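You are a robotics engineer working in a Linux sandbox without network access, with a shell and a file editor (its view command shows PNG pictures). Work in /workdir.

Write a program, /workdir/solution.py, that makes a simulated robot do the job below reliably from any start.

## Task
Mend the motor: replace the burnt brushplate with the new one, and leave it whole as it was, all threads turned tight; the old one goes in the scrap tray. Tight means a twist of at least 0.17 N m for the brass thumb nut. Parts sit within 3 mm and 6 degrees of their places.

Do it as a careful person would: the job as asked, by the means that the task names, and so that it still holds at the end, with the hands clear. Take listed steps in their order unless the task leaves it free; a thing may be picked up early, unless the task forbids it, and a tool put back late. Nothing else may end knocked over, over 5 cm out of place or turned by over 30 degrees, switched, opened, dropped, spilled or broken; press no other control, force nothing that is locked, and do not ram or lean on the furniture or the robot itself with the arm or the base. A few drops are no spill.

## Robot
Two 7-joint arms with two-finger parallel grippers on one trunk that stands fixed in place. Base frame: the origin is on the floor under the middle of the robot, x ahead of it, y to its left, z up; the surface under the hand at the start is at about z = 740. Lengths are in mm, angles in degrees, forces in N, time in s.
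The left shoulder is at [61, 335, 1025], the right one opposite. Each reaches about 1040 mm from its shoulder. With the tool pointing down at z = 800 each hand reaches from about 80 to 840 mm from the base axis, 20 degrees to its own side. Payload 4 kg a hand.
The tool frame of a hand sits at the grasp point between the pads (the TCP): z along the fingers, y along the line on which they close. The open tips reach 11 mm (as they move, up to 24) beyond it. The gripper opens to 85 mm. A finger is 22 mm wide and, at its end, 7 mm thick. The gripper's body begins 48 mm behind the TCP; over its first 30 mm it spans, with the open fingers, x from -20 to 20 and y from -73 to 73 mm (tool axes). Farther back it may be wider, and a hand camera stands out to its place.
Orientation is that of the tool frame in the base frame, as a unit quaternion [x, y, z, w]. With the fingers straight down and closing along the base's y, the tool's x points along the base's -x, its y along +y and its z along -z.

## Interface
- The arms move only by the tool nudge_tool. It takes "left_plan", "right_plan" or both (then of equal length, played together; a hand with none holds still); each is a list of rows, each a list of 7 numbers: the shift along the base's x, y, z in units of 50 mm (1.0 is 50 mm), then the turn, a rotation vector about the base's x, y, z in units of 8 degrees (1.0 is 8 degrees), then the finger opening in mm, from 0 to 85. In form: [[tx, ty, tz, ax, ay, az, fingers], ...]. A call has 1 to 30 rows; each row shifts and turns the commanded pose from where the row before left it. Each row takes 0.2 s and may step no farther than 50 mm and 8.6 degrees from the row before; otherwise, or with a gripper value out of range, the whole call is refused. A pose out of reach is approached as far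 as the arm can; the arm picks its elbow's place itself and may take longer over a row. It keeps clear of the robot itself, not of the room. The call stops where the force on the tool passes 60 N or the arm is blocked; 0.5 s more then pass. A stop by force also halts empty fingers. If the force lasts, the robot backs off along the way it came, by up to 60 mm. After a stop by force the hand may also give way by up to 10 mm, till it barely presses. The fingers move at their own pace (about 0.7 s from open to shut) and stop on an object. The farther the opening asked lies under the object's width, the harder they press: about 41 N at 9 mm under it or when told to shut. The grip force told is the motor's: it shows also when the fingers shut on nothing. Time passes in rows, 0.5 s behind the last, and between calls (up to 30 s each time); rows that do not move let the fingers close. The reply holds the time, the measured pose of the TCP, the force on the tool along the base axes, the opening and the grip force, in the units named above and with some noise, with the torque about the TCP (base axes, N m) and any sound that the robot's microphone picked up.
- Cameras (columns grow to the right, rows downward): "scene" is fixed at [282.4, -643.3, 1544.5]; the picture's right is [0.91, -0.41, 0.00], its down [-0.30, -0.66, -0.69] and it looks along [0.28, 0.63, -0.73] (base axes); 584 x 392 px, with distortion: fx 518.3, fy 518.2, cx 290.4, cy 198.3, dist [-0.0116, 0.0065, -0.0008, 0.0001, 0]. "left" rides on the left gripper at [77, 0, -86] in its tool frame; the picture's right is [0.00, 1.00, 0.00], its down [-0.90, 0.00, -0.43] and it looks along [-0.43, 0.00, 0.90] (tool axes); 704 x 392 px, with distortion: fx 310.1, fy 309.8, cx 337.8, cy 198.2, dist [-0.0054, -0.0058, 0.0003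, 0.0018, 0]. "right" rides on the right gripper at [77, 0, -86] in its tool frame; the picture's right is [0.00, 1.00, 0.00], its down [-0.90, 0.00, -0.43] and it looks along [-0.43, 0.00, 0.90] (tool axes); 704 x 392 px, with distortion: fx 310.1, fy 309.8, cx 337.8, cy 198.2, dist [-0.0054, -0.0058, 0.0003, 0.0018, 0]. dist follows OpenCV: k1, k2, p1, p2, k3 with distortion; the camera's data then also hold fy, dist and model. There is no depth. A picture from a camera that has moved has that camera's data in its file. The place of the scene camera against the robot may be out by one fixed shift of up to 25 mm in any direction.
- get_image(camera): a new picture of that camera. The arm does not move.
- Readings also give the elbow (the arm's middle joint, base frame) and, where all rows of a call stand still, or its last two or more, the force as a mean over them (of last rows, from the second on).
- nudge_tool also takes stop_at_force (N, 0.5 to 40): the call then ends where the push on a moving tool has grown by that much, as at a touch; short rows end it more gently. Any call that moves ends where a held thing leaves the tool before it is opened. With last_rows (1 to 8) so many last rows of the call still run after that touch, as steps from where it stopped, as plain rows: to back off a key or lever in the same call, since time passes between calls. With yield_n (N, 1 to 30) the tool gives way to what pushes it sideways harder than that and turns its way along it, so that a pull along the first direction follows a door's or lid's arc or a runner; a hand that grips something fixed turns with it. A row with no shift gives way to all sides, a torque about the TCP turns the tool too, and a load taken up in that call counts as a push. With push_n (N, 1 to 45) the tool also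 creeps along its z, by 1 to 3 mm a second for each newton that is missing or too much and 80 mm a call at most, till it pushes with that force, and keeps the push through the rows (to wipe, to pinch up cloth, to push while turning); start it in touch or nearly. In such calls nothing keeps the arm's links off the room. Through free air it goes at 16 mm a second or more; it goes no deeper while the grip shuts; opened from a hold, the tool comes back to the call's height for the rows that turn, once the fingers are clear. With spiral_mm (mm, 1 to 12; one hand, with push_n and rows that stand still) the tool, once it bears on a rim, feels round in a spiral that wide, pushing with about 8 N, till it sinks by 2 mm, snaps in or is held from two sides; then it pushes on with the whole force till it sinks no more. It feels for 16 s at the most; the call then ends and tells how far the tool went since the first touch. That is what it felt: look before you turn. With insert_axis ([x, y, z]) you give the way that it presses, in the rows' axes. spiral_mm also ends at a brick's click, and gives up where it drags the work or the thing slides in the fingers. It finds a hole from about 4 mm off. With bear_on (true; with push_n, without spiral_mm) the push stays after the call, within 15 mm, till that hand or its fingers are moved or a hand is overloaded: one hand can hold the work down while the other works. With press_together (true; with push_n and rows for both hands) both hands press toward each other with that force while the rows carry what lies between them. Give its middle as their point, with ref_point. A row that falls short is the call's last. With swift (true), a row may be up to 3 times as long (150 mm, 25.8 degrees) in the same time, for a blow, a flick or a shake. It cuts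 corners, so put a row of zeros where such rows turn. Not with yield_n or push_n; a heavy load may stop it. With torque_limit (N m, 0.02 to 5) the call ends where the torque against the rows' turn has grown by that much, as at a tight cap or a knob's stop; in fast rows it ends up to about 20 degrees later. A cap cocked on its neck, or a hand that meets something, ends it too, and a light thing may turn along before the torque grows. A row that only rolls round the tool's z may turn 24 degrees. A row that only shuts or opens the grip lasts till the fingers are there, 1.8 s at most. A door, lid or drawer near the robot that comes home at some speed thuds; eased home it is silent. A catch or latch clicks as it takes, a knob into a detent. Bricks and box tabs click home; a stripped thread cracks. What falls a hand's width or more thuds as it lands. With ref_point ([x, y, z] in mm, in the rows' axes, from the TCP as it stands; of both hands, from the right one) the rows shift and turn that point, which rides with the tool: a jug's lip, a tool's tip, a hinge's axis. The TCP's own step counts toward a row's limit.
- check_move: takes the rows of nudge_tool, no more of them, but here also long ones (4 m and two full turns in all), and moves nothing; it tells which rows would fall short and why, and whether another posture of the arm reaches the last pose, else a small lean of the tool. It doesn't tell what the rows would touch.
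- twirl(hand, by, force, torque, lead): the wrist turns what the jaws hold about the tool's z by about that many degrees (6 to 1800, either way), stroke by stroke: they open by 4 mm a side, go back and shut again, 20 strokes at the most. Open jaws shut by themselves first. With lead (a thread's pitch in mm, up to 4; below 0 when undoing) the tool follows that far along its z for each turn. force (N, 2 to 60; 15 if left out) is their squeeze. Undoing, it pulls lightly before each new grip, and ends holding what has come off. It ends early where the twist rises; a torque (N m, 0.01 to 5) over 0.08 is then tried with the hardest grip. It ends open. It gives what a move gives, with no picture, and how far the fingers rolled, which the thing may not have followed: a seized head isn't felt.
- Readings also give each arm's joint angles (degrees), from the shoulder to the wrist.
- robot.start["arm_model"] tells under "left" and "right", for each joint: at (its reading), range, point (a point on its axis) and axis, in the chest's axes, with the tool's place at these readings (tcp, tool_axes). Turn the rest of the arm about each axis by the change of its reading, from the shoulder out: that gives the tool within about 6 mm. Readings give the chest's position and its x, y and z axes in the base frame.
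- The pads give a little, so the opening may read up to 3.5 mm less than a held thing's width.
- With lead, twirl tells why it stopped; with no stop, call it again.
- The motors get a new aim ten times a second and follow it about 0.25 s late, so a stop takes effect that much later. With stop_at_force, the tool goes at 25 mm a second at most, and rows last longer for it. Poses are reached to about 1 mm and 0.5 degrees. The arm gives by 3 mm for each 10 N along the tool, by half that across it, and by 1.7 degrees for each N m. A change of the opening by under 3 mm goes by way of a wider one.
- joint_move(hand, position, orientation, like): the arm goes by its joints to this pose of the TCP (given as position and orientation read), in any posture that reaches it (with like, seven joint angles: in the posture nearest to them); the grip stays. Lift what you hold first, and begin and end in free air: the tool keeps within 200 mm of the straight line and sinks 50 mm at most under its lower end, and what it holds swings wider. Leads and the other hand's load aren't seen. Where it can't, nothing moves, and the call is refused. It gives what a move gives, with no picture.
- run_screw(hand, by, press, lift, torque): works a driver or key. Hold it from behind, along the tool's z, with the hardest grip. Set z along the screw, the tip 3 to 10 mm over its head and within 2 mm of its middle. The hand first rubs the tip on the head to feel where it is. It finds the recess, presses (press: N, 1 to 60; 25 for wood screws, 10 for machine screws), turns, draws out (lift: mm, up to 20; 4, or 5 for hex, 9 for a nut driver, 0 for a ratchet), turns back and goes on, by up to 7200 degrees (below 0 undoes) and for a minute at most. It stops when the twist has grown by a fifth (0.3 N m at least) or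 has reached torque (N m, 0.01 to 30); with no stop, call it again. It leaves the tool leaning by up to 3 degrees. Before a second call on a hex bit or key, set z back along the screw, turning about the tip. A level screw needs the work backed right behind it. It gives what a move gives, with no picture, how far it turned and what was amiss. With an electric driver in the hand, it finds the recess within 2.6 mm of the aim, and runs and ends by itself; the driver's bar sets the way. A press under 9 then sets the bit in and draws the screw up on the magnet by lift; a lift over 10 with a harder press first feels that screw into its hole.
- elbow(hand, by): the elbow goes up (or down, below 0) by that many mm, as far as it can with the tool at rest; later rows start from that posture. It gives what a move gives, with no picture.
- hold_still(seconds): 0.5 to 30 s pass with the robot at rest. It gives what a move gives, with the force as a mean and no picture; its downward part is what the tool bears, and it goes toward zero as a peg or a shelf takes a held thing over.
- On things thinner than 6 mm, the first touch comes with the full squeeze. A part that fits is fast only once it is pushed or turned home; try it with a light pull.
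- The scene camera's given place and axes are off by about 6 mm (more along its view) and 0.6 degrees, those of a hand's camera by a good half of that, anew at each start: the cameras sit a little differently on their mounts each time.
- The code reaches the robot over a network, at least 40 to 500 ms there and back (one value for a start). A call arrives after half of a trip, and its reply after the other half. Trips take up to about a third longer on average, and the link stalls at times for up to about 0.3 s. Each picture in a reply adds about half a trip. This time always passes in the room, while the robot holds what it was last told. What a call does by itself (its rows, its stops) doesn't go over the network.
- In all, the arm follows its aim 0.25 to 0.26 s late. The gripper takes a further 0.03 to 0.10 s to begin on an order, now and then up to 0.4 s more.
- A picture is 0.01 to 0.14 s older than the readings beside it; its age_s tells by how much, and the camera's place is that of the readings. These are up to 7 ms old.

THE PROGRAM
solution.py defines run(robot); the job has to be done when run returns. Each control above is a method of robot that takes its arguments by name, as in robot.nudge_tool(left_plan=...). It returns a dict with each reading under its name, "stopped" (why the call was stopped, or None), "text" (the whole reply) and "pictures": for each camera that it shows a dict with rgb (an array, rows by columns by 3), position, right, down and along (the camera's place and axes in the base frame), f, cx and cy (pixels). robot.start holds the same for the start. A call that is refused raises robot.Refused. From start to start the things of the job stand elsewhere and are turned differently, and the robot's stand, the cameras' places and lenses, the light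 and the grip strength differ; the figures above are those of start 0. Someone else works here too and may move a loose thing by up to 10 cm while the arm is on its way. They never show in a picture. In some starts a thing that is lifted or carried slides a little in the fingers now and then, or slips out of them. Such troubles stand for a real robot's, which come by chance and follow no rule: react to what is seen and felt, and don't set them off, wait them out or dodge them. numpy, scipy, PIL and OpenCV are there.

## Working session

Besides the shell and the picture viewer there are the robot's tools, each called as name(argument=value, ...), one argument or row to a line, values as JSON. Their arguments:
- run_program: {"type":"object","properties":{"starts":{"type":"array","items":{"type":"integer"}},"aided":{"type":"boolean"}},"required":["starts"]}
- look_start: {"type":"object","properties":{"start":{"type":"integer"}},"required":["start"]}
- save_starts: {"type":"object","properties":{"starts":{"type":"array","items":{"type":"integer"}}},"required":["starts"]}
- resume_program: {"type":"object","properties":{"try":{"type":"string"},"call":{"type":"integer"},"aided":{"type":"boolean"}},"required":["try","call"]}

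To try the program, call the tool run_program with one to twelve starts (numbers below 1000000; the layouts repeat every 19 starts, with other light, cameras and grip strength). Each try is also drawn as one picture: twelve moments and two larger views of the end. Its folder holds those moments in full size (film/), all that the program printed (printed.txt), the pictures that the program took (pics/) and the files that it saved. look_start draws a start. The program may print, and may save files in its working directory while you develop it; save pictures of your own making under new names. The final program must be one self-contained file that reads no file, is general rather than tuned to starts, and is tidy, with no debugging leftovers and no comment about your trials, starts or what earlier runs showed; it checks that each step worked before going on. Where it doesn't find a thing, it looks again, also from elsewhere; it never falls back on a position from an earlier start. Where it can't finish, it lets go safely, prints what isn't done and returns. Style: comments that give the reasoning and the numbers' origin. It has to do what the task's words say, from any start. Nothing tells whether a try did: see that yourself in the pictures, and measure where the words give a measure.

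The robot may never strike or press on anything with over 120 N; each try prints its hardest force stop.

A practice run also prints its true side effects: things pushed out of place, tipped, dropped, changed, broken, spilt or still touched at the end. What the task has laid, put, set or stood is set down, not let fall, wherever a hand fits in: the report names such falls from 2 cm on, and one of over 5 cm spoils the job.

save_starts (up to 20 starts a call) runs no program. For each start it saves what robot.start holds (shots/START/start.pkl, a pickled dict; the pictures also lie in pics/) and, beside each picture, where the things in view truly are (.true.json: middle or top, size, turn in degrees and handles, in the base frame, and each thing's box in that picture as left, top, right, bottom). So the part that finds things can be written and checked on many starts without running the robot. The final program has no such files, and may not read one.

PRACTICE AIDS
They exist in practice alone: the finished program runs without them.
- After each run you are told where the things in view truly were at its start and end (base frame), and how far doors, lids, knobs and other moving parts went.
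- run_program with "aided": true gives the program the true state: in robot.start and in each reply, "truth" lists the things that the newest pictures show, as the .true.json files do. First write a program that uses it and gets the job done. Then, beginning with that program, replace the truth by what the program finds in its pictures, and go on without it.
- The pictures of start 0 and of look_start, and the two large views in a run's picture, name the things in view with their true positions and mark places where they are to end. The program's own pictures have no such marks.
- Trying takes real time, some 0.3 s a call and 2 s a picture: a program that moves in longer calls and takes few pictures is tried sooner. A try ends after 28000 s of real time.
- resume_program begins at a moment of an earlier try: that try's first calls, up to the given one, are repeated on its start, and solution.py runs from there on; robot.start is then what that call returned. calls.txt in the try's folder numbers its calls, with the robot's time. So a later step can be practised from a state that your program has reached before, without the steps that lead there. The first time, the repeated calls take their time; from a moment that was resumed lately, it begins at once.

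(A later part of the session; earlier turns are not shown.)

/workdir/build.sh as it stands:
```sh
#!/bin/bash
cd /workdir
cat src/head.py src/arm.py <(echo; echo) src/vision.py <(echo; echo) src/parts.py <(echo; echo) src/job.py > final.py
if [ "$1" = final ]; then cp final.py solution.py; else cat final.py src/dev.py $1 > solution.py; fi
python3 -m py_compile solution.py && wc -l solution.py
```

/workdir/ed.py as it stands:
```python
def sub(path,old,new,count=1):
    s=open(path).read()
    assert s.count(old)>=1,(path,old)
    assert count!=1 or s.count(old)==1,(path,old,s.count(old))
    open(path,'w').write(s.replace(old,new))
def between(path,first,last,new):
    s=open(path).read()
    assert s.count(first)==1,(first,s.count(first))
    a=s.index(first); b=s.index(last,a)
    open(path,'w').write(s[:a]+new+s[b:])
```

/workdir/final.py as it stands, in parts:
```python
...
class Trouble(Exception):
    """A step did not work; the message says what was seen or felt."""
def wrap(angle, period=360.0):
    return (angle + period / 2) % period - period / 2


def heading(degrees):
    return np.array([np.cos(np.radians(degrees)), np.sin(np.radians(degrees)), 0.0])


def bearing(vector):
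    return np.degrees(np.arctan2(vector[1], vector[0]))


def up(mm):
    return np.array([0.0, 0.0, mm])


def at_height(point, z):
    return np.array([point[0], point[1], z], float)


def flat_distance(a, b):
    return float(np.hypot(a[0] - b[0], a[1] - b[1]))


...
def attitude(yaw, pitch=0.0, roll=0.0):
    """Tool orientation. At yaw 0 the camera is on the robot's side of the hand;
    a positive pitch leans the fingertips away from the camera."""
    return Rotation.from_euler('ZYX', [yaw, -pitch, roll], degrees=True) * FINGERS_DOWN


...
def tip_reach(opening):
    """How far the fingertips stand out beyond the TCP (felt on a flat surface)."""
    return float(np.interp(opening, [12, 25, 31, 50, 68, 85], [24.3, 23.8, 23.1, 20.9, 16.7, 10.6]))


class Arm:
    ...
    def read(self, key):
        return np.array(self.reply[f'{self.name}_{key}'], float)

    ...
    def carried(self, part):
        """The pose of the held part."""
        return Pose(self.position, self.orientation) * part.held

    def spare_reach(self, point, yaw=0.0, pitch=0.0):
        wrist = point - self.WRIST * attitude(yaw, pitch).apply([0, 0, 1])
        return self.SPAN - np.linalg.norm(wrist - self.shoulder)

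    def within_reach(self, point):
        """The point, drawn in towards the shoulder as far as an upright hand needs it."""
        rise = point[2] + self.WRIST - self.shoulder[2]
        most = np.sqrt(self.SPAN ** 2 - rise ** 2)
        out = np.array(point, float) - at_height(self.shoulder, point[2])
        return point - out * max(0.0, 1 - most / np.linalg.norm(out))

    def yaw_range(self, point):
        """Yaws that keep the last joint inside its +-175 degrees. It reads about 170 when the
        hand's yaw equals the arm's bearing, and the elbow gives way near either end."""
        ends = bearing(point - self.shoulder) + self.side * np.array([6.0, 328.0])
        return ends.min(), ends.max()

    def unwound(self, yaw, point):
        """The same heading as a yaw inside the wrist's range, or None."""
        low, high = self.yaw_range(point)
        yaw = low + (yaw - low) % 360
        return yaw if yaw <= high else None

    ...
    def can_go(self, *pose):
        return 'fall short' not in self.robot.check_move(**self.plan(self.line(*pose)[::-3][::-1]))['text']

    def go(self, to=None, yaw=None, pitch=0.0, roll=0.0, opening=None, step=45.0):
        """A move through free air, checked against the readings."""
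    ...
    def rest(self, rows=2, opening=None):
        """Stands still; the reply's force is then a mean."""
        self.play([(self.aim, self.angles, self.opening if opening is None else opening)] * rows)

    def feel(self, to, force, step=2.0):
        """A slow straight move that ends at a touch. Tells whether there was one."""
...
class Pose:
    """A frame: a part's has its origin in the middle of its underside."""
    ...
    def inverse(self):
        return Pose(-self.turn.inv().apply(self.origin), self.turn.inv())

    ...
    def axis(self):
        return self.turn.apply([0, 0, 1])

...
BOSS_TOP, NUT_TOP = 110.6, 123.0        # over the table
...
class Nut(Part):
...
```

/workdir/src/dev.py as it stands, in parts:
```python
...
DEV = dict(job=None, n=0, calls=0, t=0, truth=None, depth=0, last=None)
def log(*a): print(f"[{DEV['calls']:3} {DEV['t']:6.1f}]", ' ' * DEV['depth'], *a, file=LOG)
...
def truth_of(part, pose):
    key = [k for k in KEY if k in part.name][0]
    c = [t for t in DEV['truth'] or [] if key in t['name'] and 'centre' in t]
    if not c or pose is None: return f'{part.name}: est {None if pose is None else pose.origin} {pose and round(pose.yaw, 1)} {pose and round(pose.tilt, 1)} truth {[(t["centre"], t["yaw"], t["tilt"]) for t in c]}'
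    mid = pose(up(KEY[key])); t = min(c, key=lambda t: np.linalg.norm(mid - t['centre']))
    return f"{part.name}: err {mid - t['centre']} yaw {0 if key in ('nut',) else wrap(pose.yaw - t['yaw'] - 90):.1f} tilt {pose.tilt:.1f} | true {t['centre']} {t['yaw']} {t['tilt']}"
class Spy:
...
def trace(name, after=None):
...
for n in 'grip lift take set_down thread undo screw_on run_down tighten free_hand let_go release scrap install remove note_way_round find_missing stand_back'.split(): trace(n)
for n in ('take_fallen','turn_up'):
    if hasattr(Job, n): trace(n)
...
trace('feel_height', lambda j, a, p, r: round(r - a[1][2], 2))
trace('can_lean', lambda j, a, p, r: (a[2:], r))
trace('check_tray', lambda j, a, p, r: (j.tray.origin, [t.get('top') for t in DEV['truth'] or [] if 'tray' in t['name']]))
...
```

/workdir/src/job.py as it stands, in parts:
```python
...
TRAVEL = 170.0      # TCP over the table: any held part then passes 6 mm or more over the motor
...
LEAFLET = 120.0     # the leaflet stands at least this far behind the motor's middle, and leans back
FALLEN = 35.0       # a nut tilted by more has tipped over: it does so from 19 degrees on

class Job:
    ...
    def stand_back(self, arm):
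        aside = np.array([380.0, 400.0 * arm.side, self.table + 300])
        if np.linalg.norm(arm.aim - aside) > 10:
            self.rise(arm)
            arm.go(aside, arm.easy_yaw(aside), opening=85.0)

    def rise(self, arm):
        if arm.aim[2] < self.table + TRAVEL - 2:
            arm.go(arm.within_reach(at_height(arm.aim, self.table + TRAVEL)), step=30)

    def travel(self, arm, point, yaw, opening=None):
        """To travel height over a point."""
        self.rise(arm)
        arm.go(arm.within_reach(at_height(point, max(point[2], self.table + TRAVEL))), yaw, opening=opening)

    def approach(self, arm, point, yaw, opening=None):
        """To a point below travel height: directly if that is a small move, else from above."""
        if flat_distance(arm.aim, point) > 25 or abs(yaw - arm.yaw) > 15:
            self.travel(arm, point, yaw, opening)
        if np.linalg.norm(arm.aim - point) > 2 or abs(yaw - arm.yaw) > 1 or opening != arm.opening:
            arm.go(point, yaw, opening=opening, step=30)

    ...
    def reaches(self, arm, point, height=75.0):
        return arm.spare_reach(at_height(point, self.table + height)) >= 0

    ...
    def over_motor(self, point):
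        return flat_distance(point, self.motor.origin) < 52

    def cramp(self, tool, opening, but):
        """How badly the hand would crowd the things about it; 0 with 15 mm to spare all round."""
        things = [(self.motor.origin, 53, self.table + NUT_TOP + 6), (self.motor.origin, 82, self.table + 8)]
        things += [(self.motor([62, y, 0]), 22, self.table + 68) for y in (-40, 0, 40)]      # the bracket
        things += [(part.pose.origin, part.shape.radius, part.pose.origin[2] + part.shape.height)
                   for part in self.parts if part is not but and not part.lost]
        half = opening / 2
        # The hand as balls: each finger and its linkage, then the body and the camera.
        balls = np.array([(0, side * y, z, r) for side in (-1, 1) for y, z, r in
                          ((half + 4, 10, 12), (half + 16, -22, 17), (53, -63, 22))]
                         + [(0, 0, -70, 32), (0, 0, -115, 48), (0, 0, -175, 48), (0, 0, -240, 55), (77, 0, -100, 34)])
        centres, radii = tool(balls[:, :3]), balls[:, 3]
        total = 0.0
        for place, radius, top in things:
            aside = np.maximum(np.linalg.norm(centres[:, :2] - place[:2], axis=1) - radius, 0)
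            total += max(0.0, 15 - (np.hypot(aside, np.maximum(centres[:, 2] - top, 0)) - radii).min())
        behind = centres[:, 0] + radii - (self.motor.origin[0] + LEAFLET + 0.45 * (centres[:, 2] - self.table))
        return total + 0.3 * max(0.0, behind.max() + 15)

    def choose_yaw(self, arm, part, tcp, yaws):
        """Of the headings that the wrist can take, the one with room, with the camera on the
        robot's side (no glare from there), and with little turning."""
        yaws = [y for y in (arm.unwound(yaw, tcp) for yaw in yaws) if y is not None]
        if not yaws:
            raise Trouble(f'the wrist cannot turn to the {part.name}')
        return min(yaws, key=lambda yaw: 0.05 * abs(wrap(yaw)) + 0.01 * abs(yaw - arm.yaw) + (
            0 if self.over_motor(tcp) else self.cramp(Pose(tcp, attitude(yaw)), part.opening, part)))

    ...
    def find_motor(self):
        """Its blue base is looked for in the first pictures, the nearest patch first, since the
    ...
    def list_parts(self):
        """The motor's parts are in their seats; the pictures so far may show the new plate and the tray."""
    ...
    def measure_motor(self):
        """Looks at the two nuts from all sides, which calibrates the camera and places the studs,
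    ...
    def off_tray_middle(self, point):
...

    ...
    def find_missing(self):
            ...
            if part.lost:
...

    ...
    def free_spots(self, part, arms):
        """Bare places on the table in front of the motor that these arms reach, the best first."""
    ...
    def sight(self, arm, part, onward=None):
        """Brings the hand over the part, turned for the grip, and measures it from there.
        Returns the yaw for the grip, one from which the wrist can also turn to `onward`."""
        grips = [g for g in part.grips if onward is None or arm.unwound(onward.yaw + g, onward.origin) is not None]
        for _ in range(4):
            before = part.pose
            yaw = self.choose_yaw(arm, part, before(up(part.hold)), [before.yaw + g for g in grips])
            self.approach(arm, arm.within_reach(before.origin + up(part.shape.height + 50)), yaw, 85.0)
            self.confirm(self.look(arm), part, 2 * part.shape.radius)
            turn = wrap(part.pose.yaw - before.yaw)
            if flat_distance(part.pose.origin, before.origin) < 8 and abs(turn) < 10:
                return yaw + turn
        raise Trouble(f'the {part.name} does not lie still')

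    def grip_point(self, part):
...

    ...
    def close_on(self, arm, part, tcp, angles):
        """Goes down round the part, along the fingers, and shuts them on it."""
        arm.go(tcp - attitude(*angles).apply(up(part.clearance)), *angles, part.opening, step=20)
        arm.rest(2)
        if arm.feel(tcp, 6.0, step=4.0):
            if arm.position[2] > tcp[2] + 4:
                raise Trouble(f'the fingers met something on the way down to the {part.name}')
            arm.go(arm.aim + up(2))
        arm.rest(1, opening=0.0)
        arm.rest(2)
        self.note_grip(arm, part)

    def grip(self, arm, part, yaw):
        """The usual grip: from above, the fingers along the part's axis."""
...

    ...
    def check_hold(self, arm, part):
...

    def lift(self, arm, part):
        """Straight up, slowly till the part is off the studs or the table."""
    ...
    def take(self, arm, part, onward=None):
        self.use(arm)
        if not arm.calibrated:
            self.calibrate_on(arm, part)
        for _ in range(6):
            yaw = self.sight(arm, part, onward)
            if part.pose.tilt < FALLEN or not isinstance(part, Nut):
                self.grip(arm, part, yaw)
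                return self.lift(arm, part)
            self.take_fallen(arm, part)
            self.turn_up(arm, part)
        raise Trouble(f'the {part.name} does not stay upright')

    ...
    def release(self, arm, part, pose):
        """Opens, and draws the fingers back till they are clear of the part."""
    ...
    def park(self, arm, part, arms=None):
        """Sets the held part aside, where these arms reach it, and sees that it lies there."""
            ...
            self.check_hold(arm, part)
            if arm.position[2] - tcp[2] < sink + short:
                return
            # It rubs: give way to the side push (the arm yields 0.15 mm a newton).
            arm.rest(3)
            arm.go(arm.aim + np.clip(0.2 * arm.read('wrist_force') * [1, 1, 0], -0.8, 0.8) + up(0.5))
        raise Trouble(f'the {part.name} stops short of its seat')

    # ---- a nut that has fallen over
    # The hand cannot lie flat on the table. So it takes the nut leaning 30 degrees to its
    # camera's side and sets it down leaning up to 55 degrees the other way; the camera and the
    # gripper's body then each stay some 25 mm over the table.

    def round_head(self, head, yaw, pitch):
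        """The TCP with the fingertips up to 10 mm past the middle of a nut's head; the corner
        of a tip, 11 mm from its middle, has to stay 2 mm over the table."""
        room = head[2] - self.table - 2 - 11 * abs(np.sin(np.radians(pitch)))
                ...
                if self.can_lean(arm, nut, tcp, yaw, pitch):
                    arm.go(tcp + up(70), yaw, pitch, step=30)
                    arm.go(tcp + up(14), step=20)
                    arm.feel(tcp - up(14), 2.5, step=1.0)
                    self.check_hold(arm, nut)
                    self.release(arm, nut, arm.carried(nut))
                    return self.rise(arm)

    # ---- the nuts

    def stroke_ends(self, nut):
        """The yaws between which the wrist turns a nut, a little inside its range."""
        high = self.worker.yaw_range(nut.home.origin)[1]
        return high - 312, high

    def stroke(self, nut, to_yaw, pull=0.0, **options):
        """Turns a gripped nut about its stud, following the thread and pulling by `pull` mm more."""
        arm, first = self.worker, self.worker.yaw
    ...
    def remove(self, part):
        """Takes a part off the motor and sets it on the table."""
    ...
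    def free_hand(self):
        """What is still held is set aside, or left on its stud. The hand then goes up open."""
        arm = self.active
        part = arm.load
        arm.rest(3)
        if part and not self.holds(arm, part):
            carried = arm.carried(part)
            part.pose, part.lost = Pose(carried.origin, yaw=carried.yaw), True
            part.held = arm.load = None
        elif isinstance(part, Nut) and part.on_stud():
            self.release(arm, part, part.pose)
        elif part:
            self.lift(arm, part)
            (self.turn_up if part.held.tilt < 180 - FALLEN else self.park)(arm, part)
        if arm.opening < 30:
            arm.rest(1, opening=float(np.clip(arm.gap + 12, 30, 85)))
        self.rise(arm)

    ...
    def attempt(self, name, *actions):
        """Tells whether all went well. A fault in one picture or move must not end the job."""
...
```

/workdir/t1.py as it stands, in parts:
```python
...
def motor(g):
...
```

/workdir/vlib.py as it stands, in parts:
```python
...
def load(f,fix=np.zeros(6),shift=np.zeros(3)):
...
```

View /workdir/v/a.png

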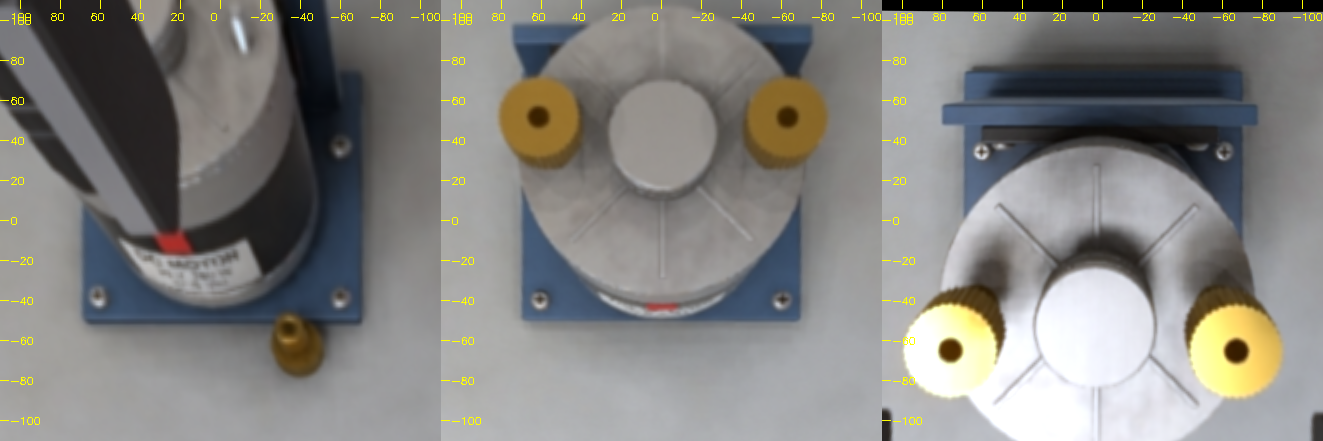

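```bash
cd /workdir && python3 - <<'E'
from ed import *
J='src/job.py'
between(J,"    def cramp(self, tool, opening, but):","    def choose_yaw(",'''    def cramp(self, part, tcp, angles, opening=None):
        """How badly the hand would crowd the things about this part; 0 with 10 mm to spare all round."""
        half = (opening or part.opening) / 2
        # The hand as balls (x, y, z, radius): fingers, linkage, body and camera, then the wrist.
        balls = np.array([(x, side * y, z, r) for side in (-1, 1) for x, y, z, r in (
            (0, half + 3, 11, 10), (0, half + 14, -22, 17), (0, 48, -63, 22), (0, 18, -63, 22), (77, 22, -100, 32))]
            + [(0, 0, -100, 38), (0, 0, -140, 44), (0, 0, -185, 48), (0, 0, -240, 55)])
        into_motor = self.motor.inverse()
        centres, radii = (into_motor * Pose(tcp, attitude(*angles)))(balls[:, :3]), balls[:, 3]
        blocks = list(MOTOR_BLOCKS)
        for other in self.parts:
            if other is not part and not other.lost:
                x, y, z = into_motor(other.pose(up(other.shape.height / 2)))
                blocks.append((x, y, 0, 0, other.shape.radius, z + other.shape.height / 2))
        gaps = [0.9 * (LEAFLET + 0.45 * centres[:, 2] - centres[:, 0])]
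        for x, y, half_x, half_y, radius, top in blocks:
            aside = np.linalg.norm(np.maximum(np.abs(centres[:, :2] - [x, y]) - [half_x, half_y], 0), axis=1) - radius
            gaps.append(np.hypot(np.maximum(aside, 0), np.maximum(centres[:, 2] - top, 0)))
        return float(np.linalg.norm(np.maximum(10 - (np.array(gaps) - radii), 0)))

''')
sub(J,"0 if self.over_motor(tcp) else self.cramp(Pose(tcp, attitude(yaw)), part.opening, part)))","0 if self.over_motor(tcp) else 2 * self.cramp(part, tcp, [yaw])))")
sub(J,"FALLEN = 35.0 ",'''# The bare motor as upright blocks (x, y, half length, half width, corner radius, top): its
# body, the studs with the shaft, the base and the bracket behind.
MOTOR_BLOCKS = ((0, 0, 0, 0, 50, 88), (0, 0, 0, 38, 4, 108), (12, 0, 63, 70, 0, 7), (57, 0, 8, 62, 0, 68))
FALLEN = 35.0 ''')
sub(J,"""            self.approach(arm, arm.within_reach(before.origin + up(part.shape.height + 50)), yaw, 85.0)
""","""            point = before.origin + up(part.shape.height + 50)
            if self.cramp(part, point, [yaw], 85.0):
                point[2] = max(point[2], self.table + NUT_TOP + 20)
            self.approach(arm, arm.within_reach(point), yaw, 85.0)
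""")
sub(J,"""        arm.go(tcp - attitude(*angles).apply(up(part.clearance)), *angles, part.opening, step=20)
        arm.rest(2)
""","""        above = tcp - attitude(*angles).apply(up(part.clearance))
        if not self.over_motor(tcp) and self.cramp(part, tcp, angles):
            arm.go(at_height(above, arm.aim[2]), *angles, part.opening)
            if arm.feel(above, 6.0, step=5.0):
                raise Trouble(f'there is no room for the hand at the {part.name}')
        arm.go(above, *angles, part.opening, step=20)
        arm.rest(2)
""")
between(J,"            if part.pose.tilt < FALLEN or not isinstance(part, Nut):","        raise Trouble(f'the {part.name} does not stay upright')",
'''            if not self.is_awkward(part, yaw):
                self.grip(arm, part, yaw)
                return self.lift(arm, part)
            self.take_aslant(arm, part)
            self.stand_up(arm, part)
''')
between(J,"    # ---- a nut that has fallen over","    # ---- the nuts\n",'''    # ---- a nut that has fallen over, or right beside the motor
    # The hand cannot lie flat on the table. So it takes the nut leaning up to 30 degrees to its
    # camera's side and sets it down leaning up to 55 degrees the other way; the camera and the
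    # gripper's body then each stay some 25 mm over the table.

    def is_awkward(self, part, yaw):
        tcp = self.grip_point(part)
        return isinstance(part, Nut) and (
            part.pose.tilt > FALLEN or not self.over_motor(tcp) and self.cramp(part, tcp, [yaw]) > 8)

    def round_head(self, head, yaw, pitch):
        """The TCP with the fingertips up to 10 mm past the middle of a nut's head; the corner
        of a tip, 11 mm from its middle, has to stay 2 mm over the table."""
        room = head[2] - self.table - 2 - 11 * abs(np.sin(np.radians(pitch)))
        depth = min(10.0, room / np.cos(np.radians(pitch)))
        return head - attitude(yaw, pitch).apply(up(tip_reach(Nut.width) - depth))

    def righting(self, axis):
        """For a nut with this axis in the tool frame: the pitch that brings it nearest to
        upright, and the tilt that is then left."""
        pitch = np.clip(wrap(45 - np.degrees(np.arctan2(axis[0], -axis[2]))) - 45, -55, 30)
        return pitch, np.degrees(np.arccos(min(1.0, attitude(0, pitch).apply(axis)[2])))

    def lean_over(self, arm, tcp, yaw, pitch):
        """Brings the hand over a place and leans it, if the arm can go down there so."""
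        if arm.spare_reach(tcp, yaw, pitch) < 0:
            return False
        self.travel(arm, tcp, yaw)
        if not arm.can_go(tcp, yaw, pitch):
            return False
        arm.go(at_height(tcp, self.table + TRAVEL - 20), yaw, pitch)
        return True

    def take_aslant(self, arm, nut):
        """Takes the nut by its head, with the lean that has room and helps most to right it.
        An upside-down nut's head lies too low for more than 20 degrees."""
        head, upside_down = nut.pose(nut.head), nut.pose.tilt > 180 - FALLEN
        lying = nut.pose.tilt > FALLEN and not upside_down
        yaws = [arm.unwound(bearing(nut.pose.axis) + turn, head) for turn in range(0, 360, 90 if lying else 20)]
        leans = [(yaw, pitch) for yaw in yaws if yaw is not None
                 for pitch in (range(-20, 21, 10) if upside_down else range(-30, 31, 15))]

        def cost(lean):
            left = self.righting(attitude(*lean).inv().apply(nut.pose.axis))[1]
            return self.cramp(nut, self.round_head(head, *lean), lean) + 0.2 * left + 0.002 * abs(lean[0] - arm.yaw)

        for lean in sorted(leans, key=cost)[:12]:
            tcp = self.round_head(head, *lean)
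            if self.lean_over(arm, tcp, *lean):
                self.close_on(arm, nut, tcp, (*lean, 0.0))
                return self.lift(arm, nut)
        raise Trouble(f'the hand cannot get at the {nut.name}')

    def stand_up(self, arm, nut):
        """Sets the held nut down in the open: upright if the hand can lean far enough (it stands
        from 8 degrees off), else on its side, to be taken again."""
        pitch, left = self.righting(nut.held.axis)
        if 8 < left < 70:
            pitch = min((pitch - 70 + left, pitch + 70 - left), key=abs)
        for spot in self.free_spots(nut, [arm]):
            # The hand leans out to its arm's own side, where the wrist bends most freely.
            for yaw in bearing(spot - arm.shoulder) + arm.side * np.array([105, 135, 75, 165]):
                tcp = spot + nut.head - attitude(yaw, pitch).apply(nut.held(nut.head))
                if not self.cramp(nut, tcp - up(14), (yaw, pitch)) and self.lean_over(arm, tcp, yaw, pitch):
                    arm.go(tcp + up(30), step=30)
                    arm.feel(tcp + up(6), 4.0, step=4.0) or arm.feel(tcp - up(16), 2.5, step=1.0)
                    self.check_hold(arm, nut)
                    self.release(arm, nut, arm.carried(nut))
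                    return self.rise(arm)

''')
sub(J,"(self.turn_up if part.held.tilt < 180 - FALLEN else self.park)(arm, part)","(self.stand_up if part.held.tilt < 168 and isinstance(part, Nut) else self.park)(arm, part)")
sub('src/dev.py',"('take_fallen','turn_up')","('take_aslant','stand_up')")
sub('src/dev.py',"trace('can_lean', lambda j, a, p, r: (a[2:], r))","trace('lean_over', lambda j, a, p, r: (a[1:], r, round(j.cramp(j.nuts[0], a[1], a[2:]), 1)))")
E
cat > t29.py <<'E'
# offline: which leans are chosen for nuts near the motor
from vlib import *
exec(open('src/job.py').read())
o=pickle.load(open(sorted(glob.glob('runs/019_start2/p*lookouts*'))[-1],'rb'))
j=Job.__new__(Job); j.table=740; j.motor=Pose([635,50,740]); j.views=[]; j.list_parts()
nut=j.nuts[0]
for pos in ((-64,-38),(-63,0),(-75,0),(-90,0),(-100,0),(0,-84),(-140,30)):
  for tilt,z,hs in ((0,0,[0]),(180,26,[0]),(70.5,6.6,[0,45,90,180])):
    for h in hs:
        turn=Rotation.from_euler('ZY',[h,tilt],degrees=True)
        nut.pose=Pose(at_height(j.motor.origin+[*pos,0]-turn.apply(up(17)),740+z),turn)
        head=nut.pose(nut.head); lying=35<tilt<145
        leans=[(h+t,p) for t in range(0,360,90 if lying else 20) for p in (range(-20,21,10) if tilt>145 else range(-30,31,15))]
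        R=sorted((j.cramp(nut,j.round_head(head,*l),l)+0.2*j.righting(attitude(*l).inv().apply(nut.pose.axis))[1],l,round(j.cramp(nut,j.round_head(head,*l),l),1),np.round(j.righting(attitude(*l).inv().apply(nut.pose.axis)))) for l in leans)
        print(pos,tilt,h,'usual',round(min(j.cramp(nut,j.grip_point(nut),[y]) for y in range(0,360,30)),1),[r[1:] for r in R[:2]])
E
python3 t29.py
```

```text
(-64, -38) 0 0 usual 16.3 [((20, 15), 2.6, array([15.,  0.])), ((200, -30), 2.7, array([-30.,   0.]))]
(-64, -38) 180 0 usual 54.6 [((0, 20), 0.1, array([-55., 105.])), ((20, 20), 5.5, array([-55., 105.]))]
(-64, -38) 70.5 0 usual 75.3 [((180, -30), 7.6, array([-55.,  46.])), ((0, 30), 7.6, array([30., 70.]))]
(-64, -38) 70.5 45 usual 80.0 [((225, -30), 8.4, array([-55.,  46.])), ((45, 15), 9.8, array([30., 56.]))]
(-64, -38) 70.5 90 usual 52.7 [((180, -30), 2.9, array([-30.,  70.])), ((360, 30), 2.9, array([30., 70.]))]
(-64, -38) 70.5 180 usual 7.4 [((360, 30), 0.0, array([-40.,   0.])), ((360, 15), 0.5, array([-55.,   1.]))]
(-63, 0) 0 0 usual 41.0 [((0, 30), 4.3, array([30.,  0.])), ((180, -30), 4.3, array([-30.,   0.]))]
(-63, 0) 180 0 usual 83.3 [((0, 20), 0.4, array([-55., 105.])), ((20, 20), 11.3, array([-55., 105.]))]
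(-63, 0) 70.5 0 usual 4.2 [((180, -30), 9.1, array([-55.,  46.])), ((0, 30), 9.1, array([30., 70.]))]
(-63, 0) 70.5 45 usual 4.2 [((225, -30), 40.6, array([-55.,  46.])), ((315, 30), 36.3, array([30., 70.]))]
(-63, 0) 70.5 90 usual 58.6 [((180, -30), 2.8, array([-30.,  70.])), ((360, 30), 2.8, array([30., 70.]))]
(-63, 0) 70.5 180 usual 17.2 [((360, 30), 0.0, array([-40.,   0.])), ((360, 15), 1.1, array([-55.,   1.]))]
(-75, 0) 0 0 usual 15.2 [((0, 30), 0.0, array([30.,  0.])), ((20, 30), 0.0, array([30.,  0.]))]
(-75, 0) 180 0 usual 45.4 [((0, 20), 0.0, array([-55., 105.])), ((20, 20), 0.0, array([-55., 105.]))]
(-75, 0) 70.5 0 usual 79.6 [((180, -30), 0.0, array([-55.,  46.])), ((0, 15), 0.0, array([30., 56.]))]
(-75, 0) 70.5 45 usual 61.0 [((225, -30), 16.1, array([-55.,  46.])), ((315, 30), 13.1, array([30., 70.]))]
(-75, 0) 70.5 90 usual 24.3 [((180, -30), 0.0, array([-30.,  70.])), ((360, 15), 0.0, array([15., 70.]))]
(-75, 0) 70.5 180 usual 4.8 [((360, 30), 0.0, array([-40.,   0.])), ((360, 15), 0.0, array([-55.,   1.]))]
(-90, 0) 0 0 usual 1.0 [((0, 30), 0.0, array([30.,  0.])), ((20, 30), 0.0, array([30.,  0.]))]
(-90, 0) 180 0 usual 15.4 [((0, 20), 0.0, array([-55., 105.])), ((20, 20), 0.0, array([-55., 105.]))]
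(-90, 0) 70.5 0 usual 32.6 [((180, -30), 0.0, array([-55.,  46.])), ((0, 15), 0.0, array([30., 56.]))]
(-90, 0) 70.5 45 usual 21.3 [((225, -30), 0.0, array([-55.,  46.])), ((45, 15), 1.4, array([30., 56.]))]
(-90, 0) 70.5 90 usual 5.9 [((180, -30), 0.0, array([-30.,  70.])), ((360, 15), 0.0, array([15., 70.]))]
(-90, 0) 70.5 180 usual 0.0 [((360, 30), 0.0, array([-40.,   0.])), ((360, 15), 0.0, array([-55.,   1.]))]
(-100, 0) 0 0 usual 0.0 [((0, 0), 0.0, array([0., 0.])), ((0, 30), 0.0, array([30.,  0.]))]
(-100, 0) 180 0 usual 0.8 [((0, 20), 0.0, array([-55., 105.])), ((20, 20), 0.0, array([-55., 105.]))]
(-100, 0) 70.5 0 usual 15.8 [((0, 0), 0.0, array([30., 40.])), ((180, -30), 0.0, array([-55.,  46.]))]
(-100, 0) 70.5 45 usual 9.4 [((225, -30), 0.0, array([-55.,  46.])), ((45, 15), 0.0, array([30., 56.]))]
(-100, 0) 70.5 90 usual 0.0 [((180, -30), 0.0, array([-30.,  70.])), ((360, 0), 0.0, array([-0., 70.]))]
(-100, 0) 70.5 180 usual 0.0 [((360, 30), 0.0, array([-40.,   0.])), ((360, 15), 0.0, array([-55.,   1.]))]
(0, -84) 0 0 usual 5.9 [((280, -30), 0.3, array([-30.,   0.])), ((80, 30), 0.3, array([30.,  0.]))]
(0, -84) 180 0 usual 35.3 [((100, 20), 1.8, array([-55., 105.])), ((80, 20), 1.8, array([-55., 105.]))]
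(0, -84) 70.5 0 usual 16.8 [((90, 30), 0.0, array([30., 70.])), ((270, -30), 0.0, array([-30.,  70.]))]
(0, -84) 70.5 45 usual 51.0 [((225, -30), 8.4, array([-55.,  46.])), ((45, 30), 8.4, array([30., 70.]))]
(0, -84) 70.5 90 usual 62.6 [((270, -30), 2.9, array([-55.,  46.])), ((90, 30), 2.9, array([30., 70.]))]
(0, -84) 70.5 180 usual 14.5 [((270, -30), 0.0, array([-30.,  70.])), ((450, 30), 0.0, array([30., 70.]))]
(-140, 30) 0 0 usual 0.0 [((0, 0), 0.0, array([0., 0.])), ((0, 30), 0.0, array([30.,  0.]))]
(-140, 30) 180 0 usual 0.0 [((220, 20), 0.0, array([-55., 105.])), ((0, 20), 0.0, array([-55., 105.]))]
(-140, 30) 70.5 0 usual 0.0 [((0, -15), 0.0, array([30., 26.])), ((180, -15), 0.0, array([-55.,  30.]))]
(-140, 30) 70.5 45 usual 0.0 [((225, 15), 0.0, array([-55.,   1.])), ((225, 0), 0.0, array([-55.,  16.]))]
(-140, 30) 70.5 90 usual 0.0 [((270, 30), 0.0, array([-40.,   0.])), ((270, 15), 0.0, array([-55.,   1.]))]
(-140, 30) 70.5 180 usual 0.0 [((360, 30), 0.0, array([-40.,   0.])), ((360, 15), 0.0, array([-55.,   1.]))]
```

```bash
cd /workdir && python3 - <<'E'
from ed import *
J='src/job.py'
sub(J,"""                if not self.cramp(nut, tcp - up(14), (yaw, pitch)) and self.lean_over(arm, tcp, yaw, pitch):
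                    arm.go(tcp + up(30), step=30)
                    arm.feel(tcp + up(6), 4.0, step=4.0) or arm.feel(tcp - up(16), 2.5, step=1.0)
""","""                leans = [(yaw, pitch)] + [(yaw, 30), (yaw + 180, 30)] * int(left > 8)     # also for the next go
                if not any(self.cramp(nut, tcp - up(14), lean) for lean in leans) and self.lean_over(arm, tcp, yaw, pitch):
                    arm.go(tcp + up(30), step=30)
                    if not arm.feel(tcp + up(6), 4.0, step=4.0):
                        arm.feel(tcp - up(16), 2.5, step=1.0)
""")
E
cat > src/exp3.py <<'E'


def run(robot):
    job = DEV['job'] = Job(Spy(robot))
    rng = np.random.default_rng(int(np.asarray(robot.start['pictures']['scene']['rgb']).sum()))
    job.find_motor(); job.measure_motor(); job.find_missing()
    arm, nut = job.worker, job.nuts[0]
    def tries(name, f):
        if not (job.attempt(name, f) or any(job.attempt(name, job.free_hand, job.find_missing, f) for _ in range(3))): raise Trouble('gave up')
    tries('remove', lambda: job.remove(nut))
    def pick():
        job.sight(arm, nut)
        head = nut.pose(nut.head); lying = 35 < nut.pose.tilt < 145
        for _ in range(60):
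            yaw = arm.unwound(bearing(nut.pose.axis) + (rng.choice([0, 0, 180]) if lying else rng.uniform(0, 360)), head); pitch = rng.choice([20, 20, 0])
            if yaw is None: continue
            tcp = job.round_head(head, yaw, pitch)
            if job.cramp(nut, tcp, (yaw, pitch)) < 3 and job.lean_over(arm, tcp, yaw, pitch): break
        job.close_on(arm, nut, tcp, (yaw, pitch, 0)); job.lift(arm, nut)
    def put(near):
        for _ in range(2000):
            spot = job.motor(rng.uniform(*((64, 105) if near else (130, 200))) * heading(rng.uniform(80, 280)))
            rel = spot - job.motor.origin
            if rel[0] > -66 and abs(rel[1]) < 86 or not job.reaches(arm, spot, TRAVEL) or flat_distance(spot, job.new.pose.origin) < 80 or job.off_tray_middle(spot) < 100: continue
            yaw, pitch = rng.uniform(*arm.yaw_range(spot)), rng.choice([-55, -50, -30, 20, 30] if near else [-50])
            tcp = spot + up(20.5) - attitude(yaw, pitch).apply(nut.held(nut.head))
            if job.cramp(nut, tcp - up(12), (yaw, pitch)) < 2 and job.lean_over(arm, tcp, yaw, pitch): break
        arm.feel(tcp + up(8), 4, step=5) or arm.feel(tcp - up(16), 2.5, step=1.0)
        job.release(arm, nut, arm.carried(nut)); job.rise(arm); nut.lost = True; job.find_missing()
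    for trial in range(3):
        log('==== topple')
        if rng.random() < 0.6: tries('topple', lambda: (pick(), put(False)))
        tries('topple', lambda: (pick(), put(True)))
        log('==== recover'); t0 = DEV['t']
        print('fallen', round(nut.pose.tilt), 'heading', round(bearing(nut.pose.axis)), 'at', nut.pose(up(13)) - job.motor.origin, arm.name)
        tries('take', lambda: (job.take(arm, nut), job.park(arm, nut)))
        print('recovered in', round(DEV['t'] - t0), truth_of(nut, nut.pose))
    job.stand_back(arm)
E
./build.sh src/exp3.py
```

```text
1639 solution.py
```

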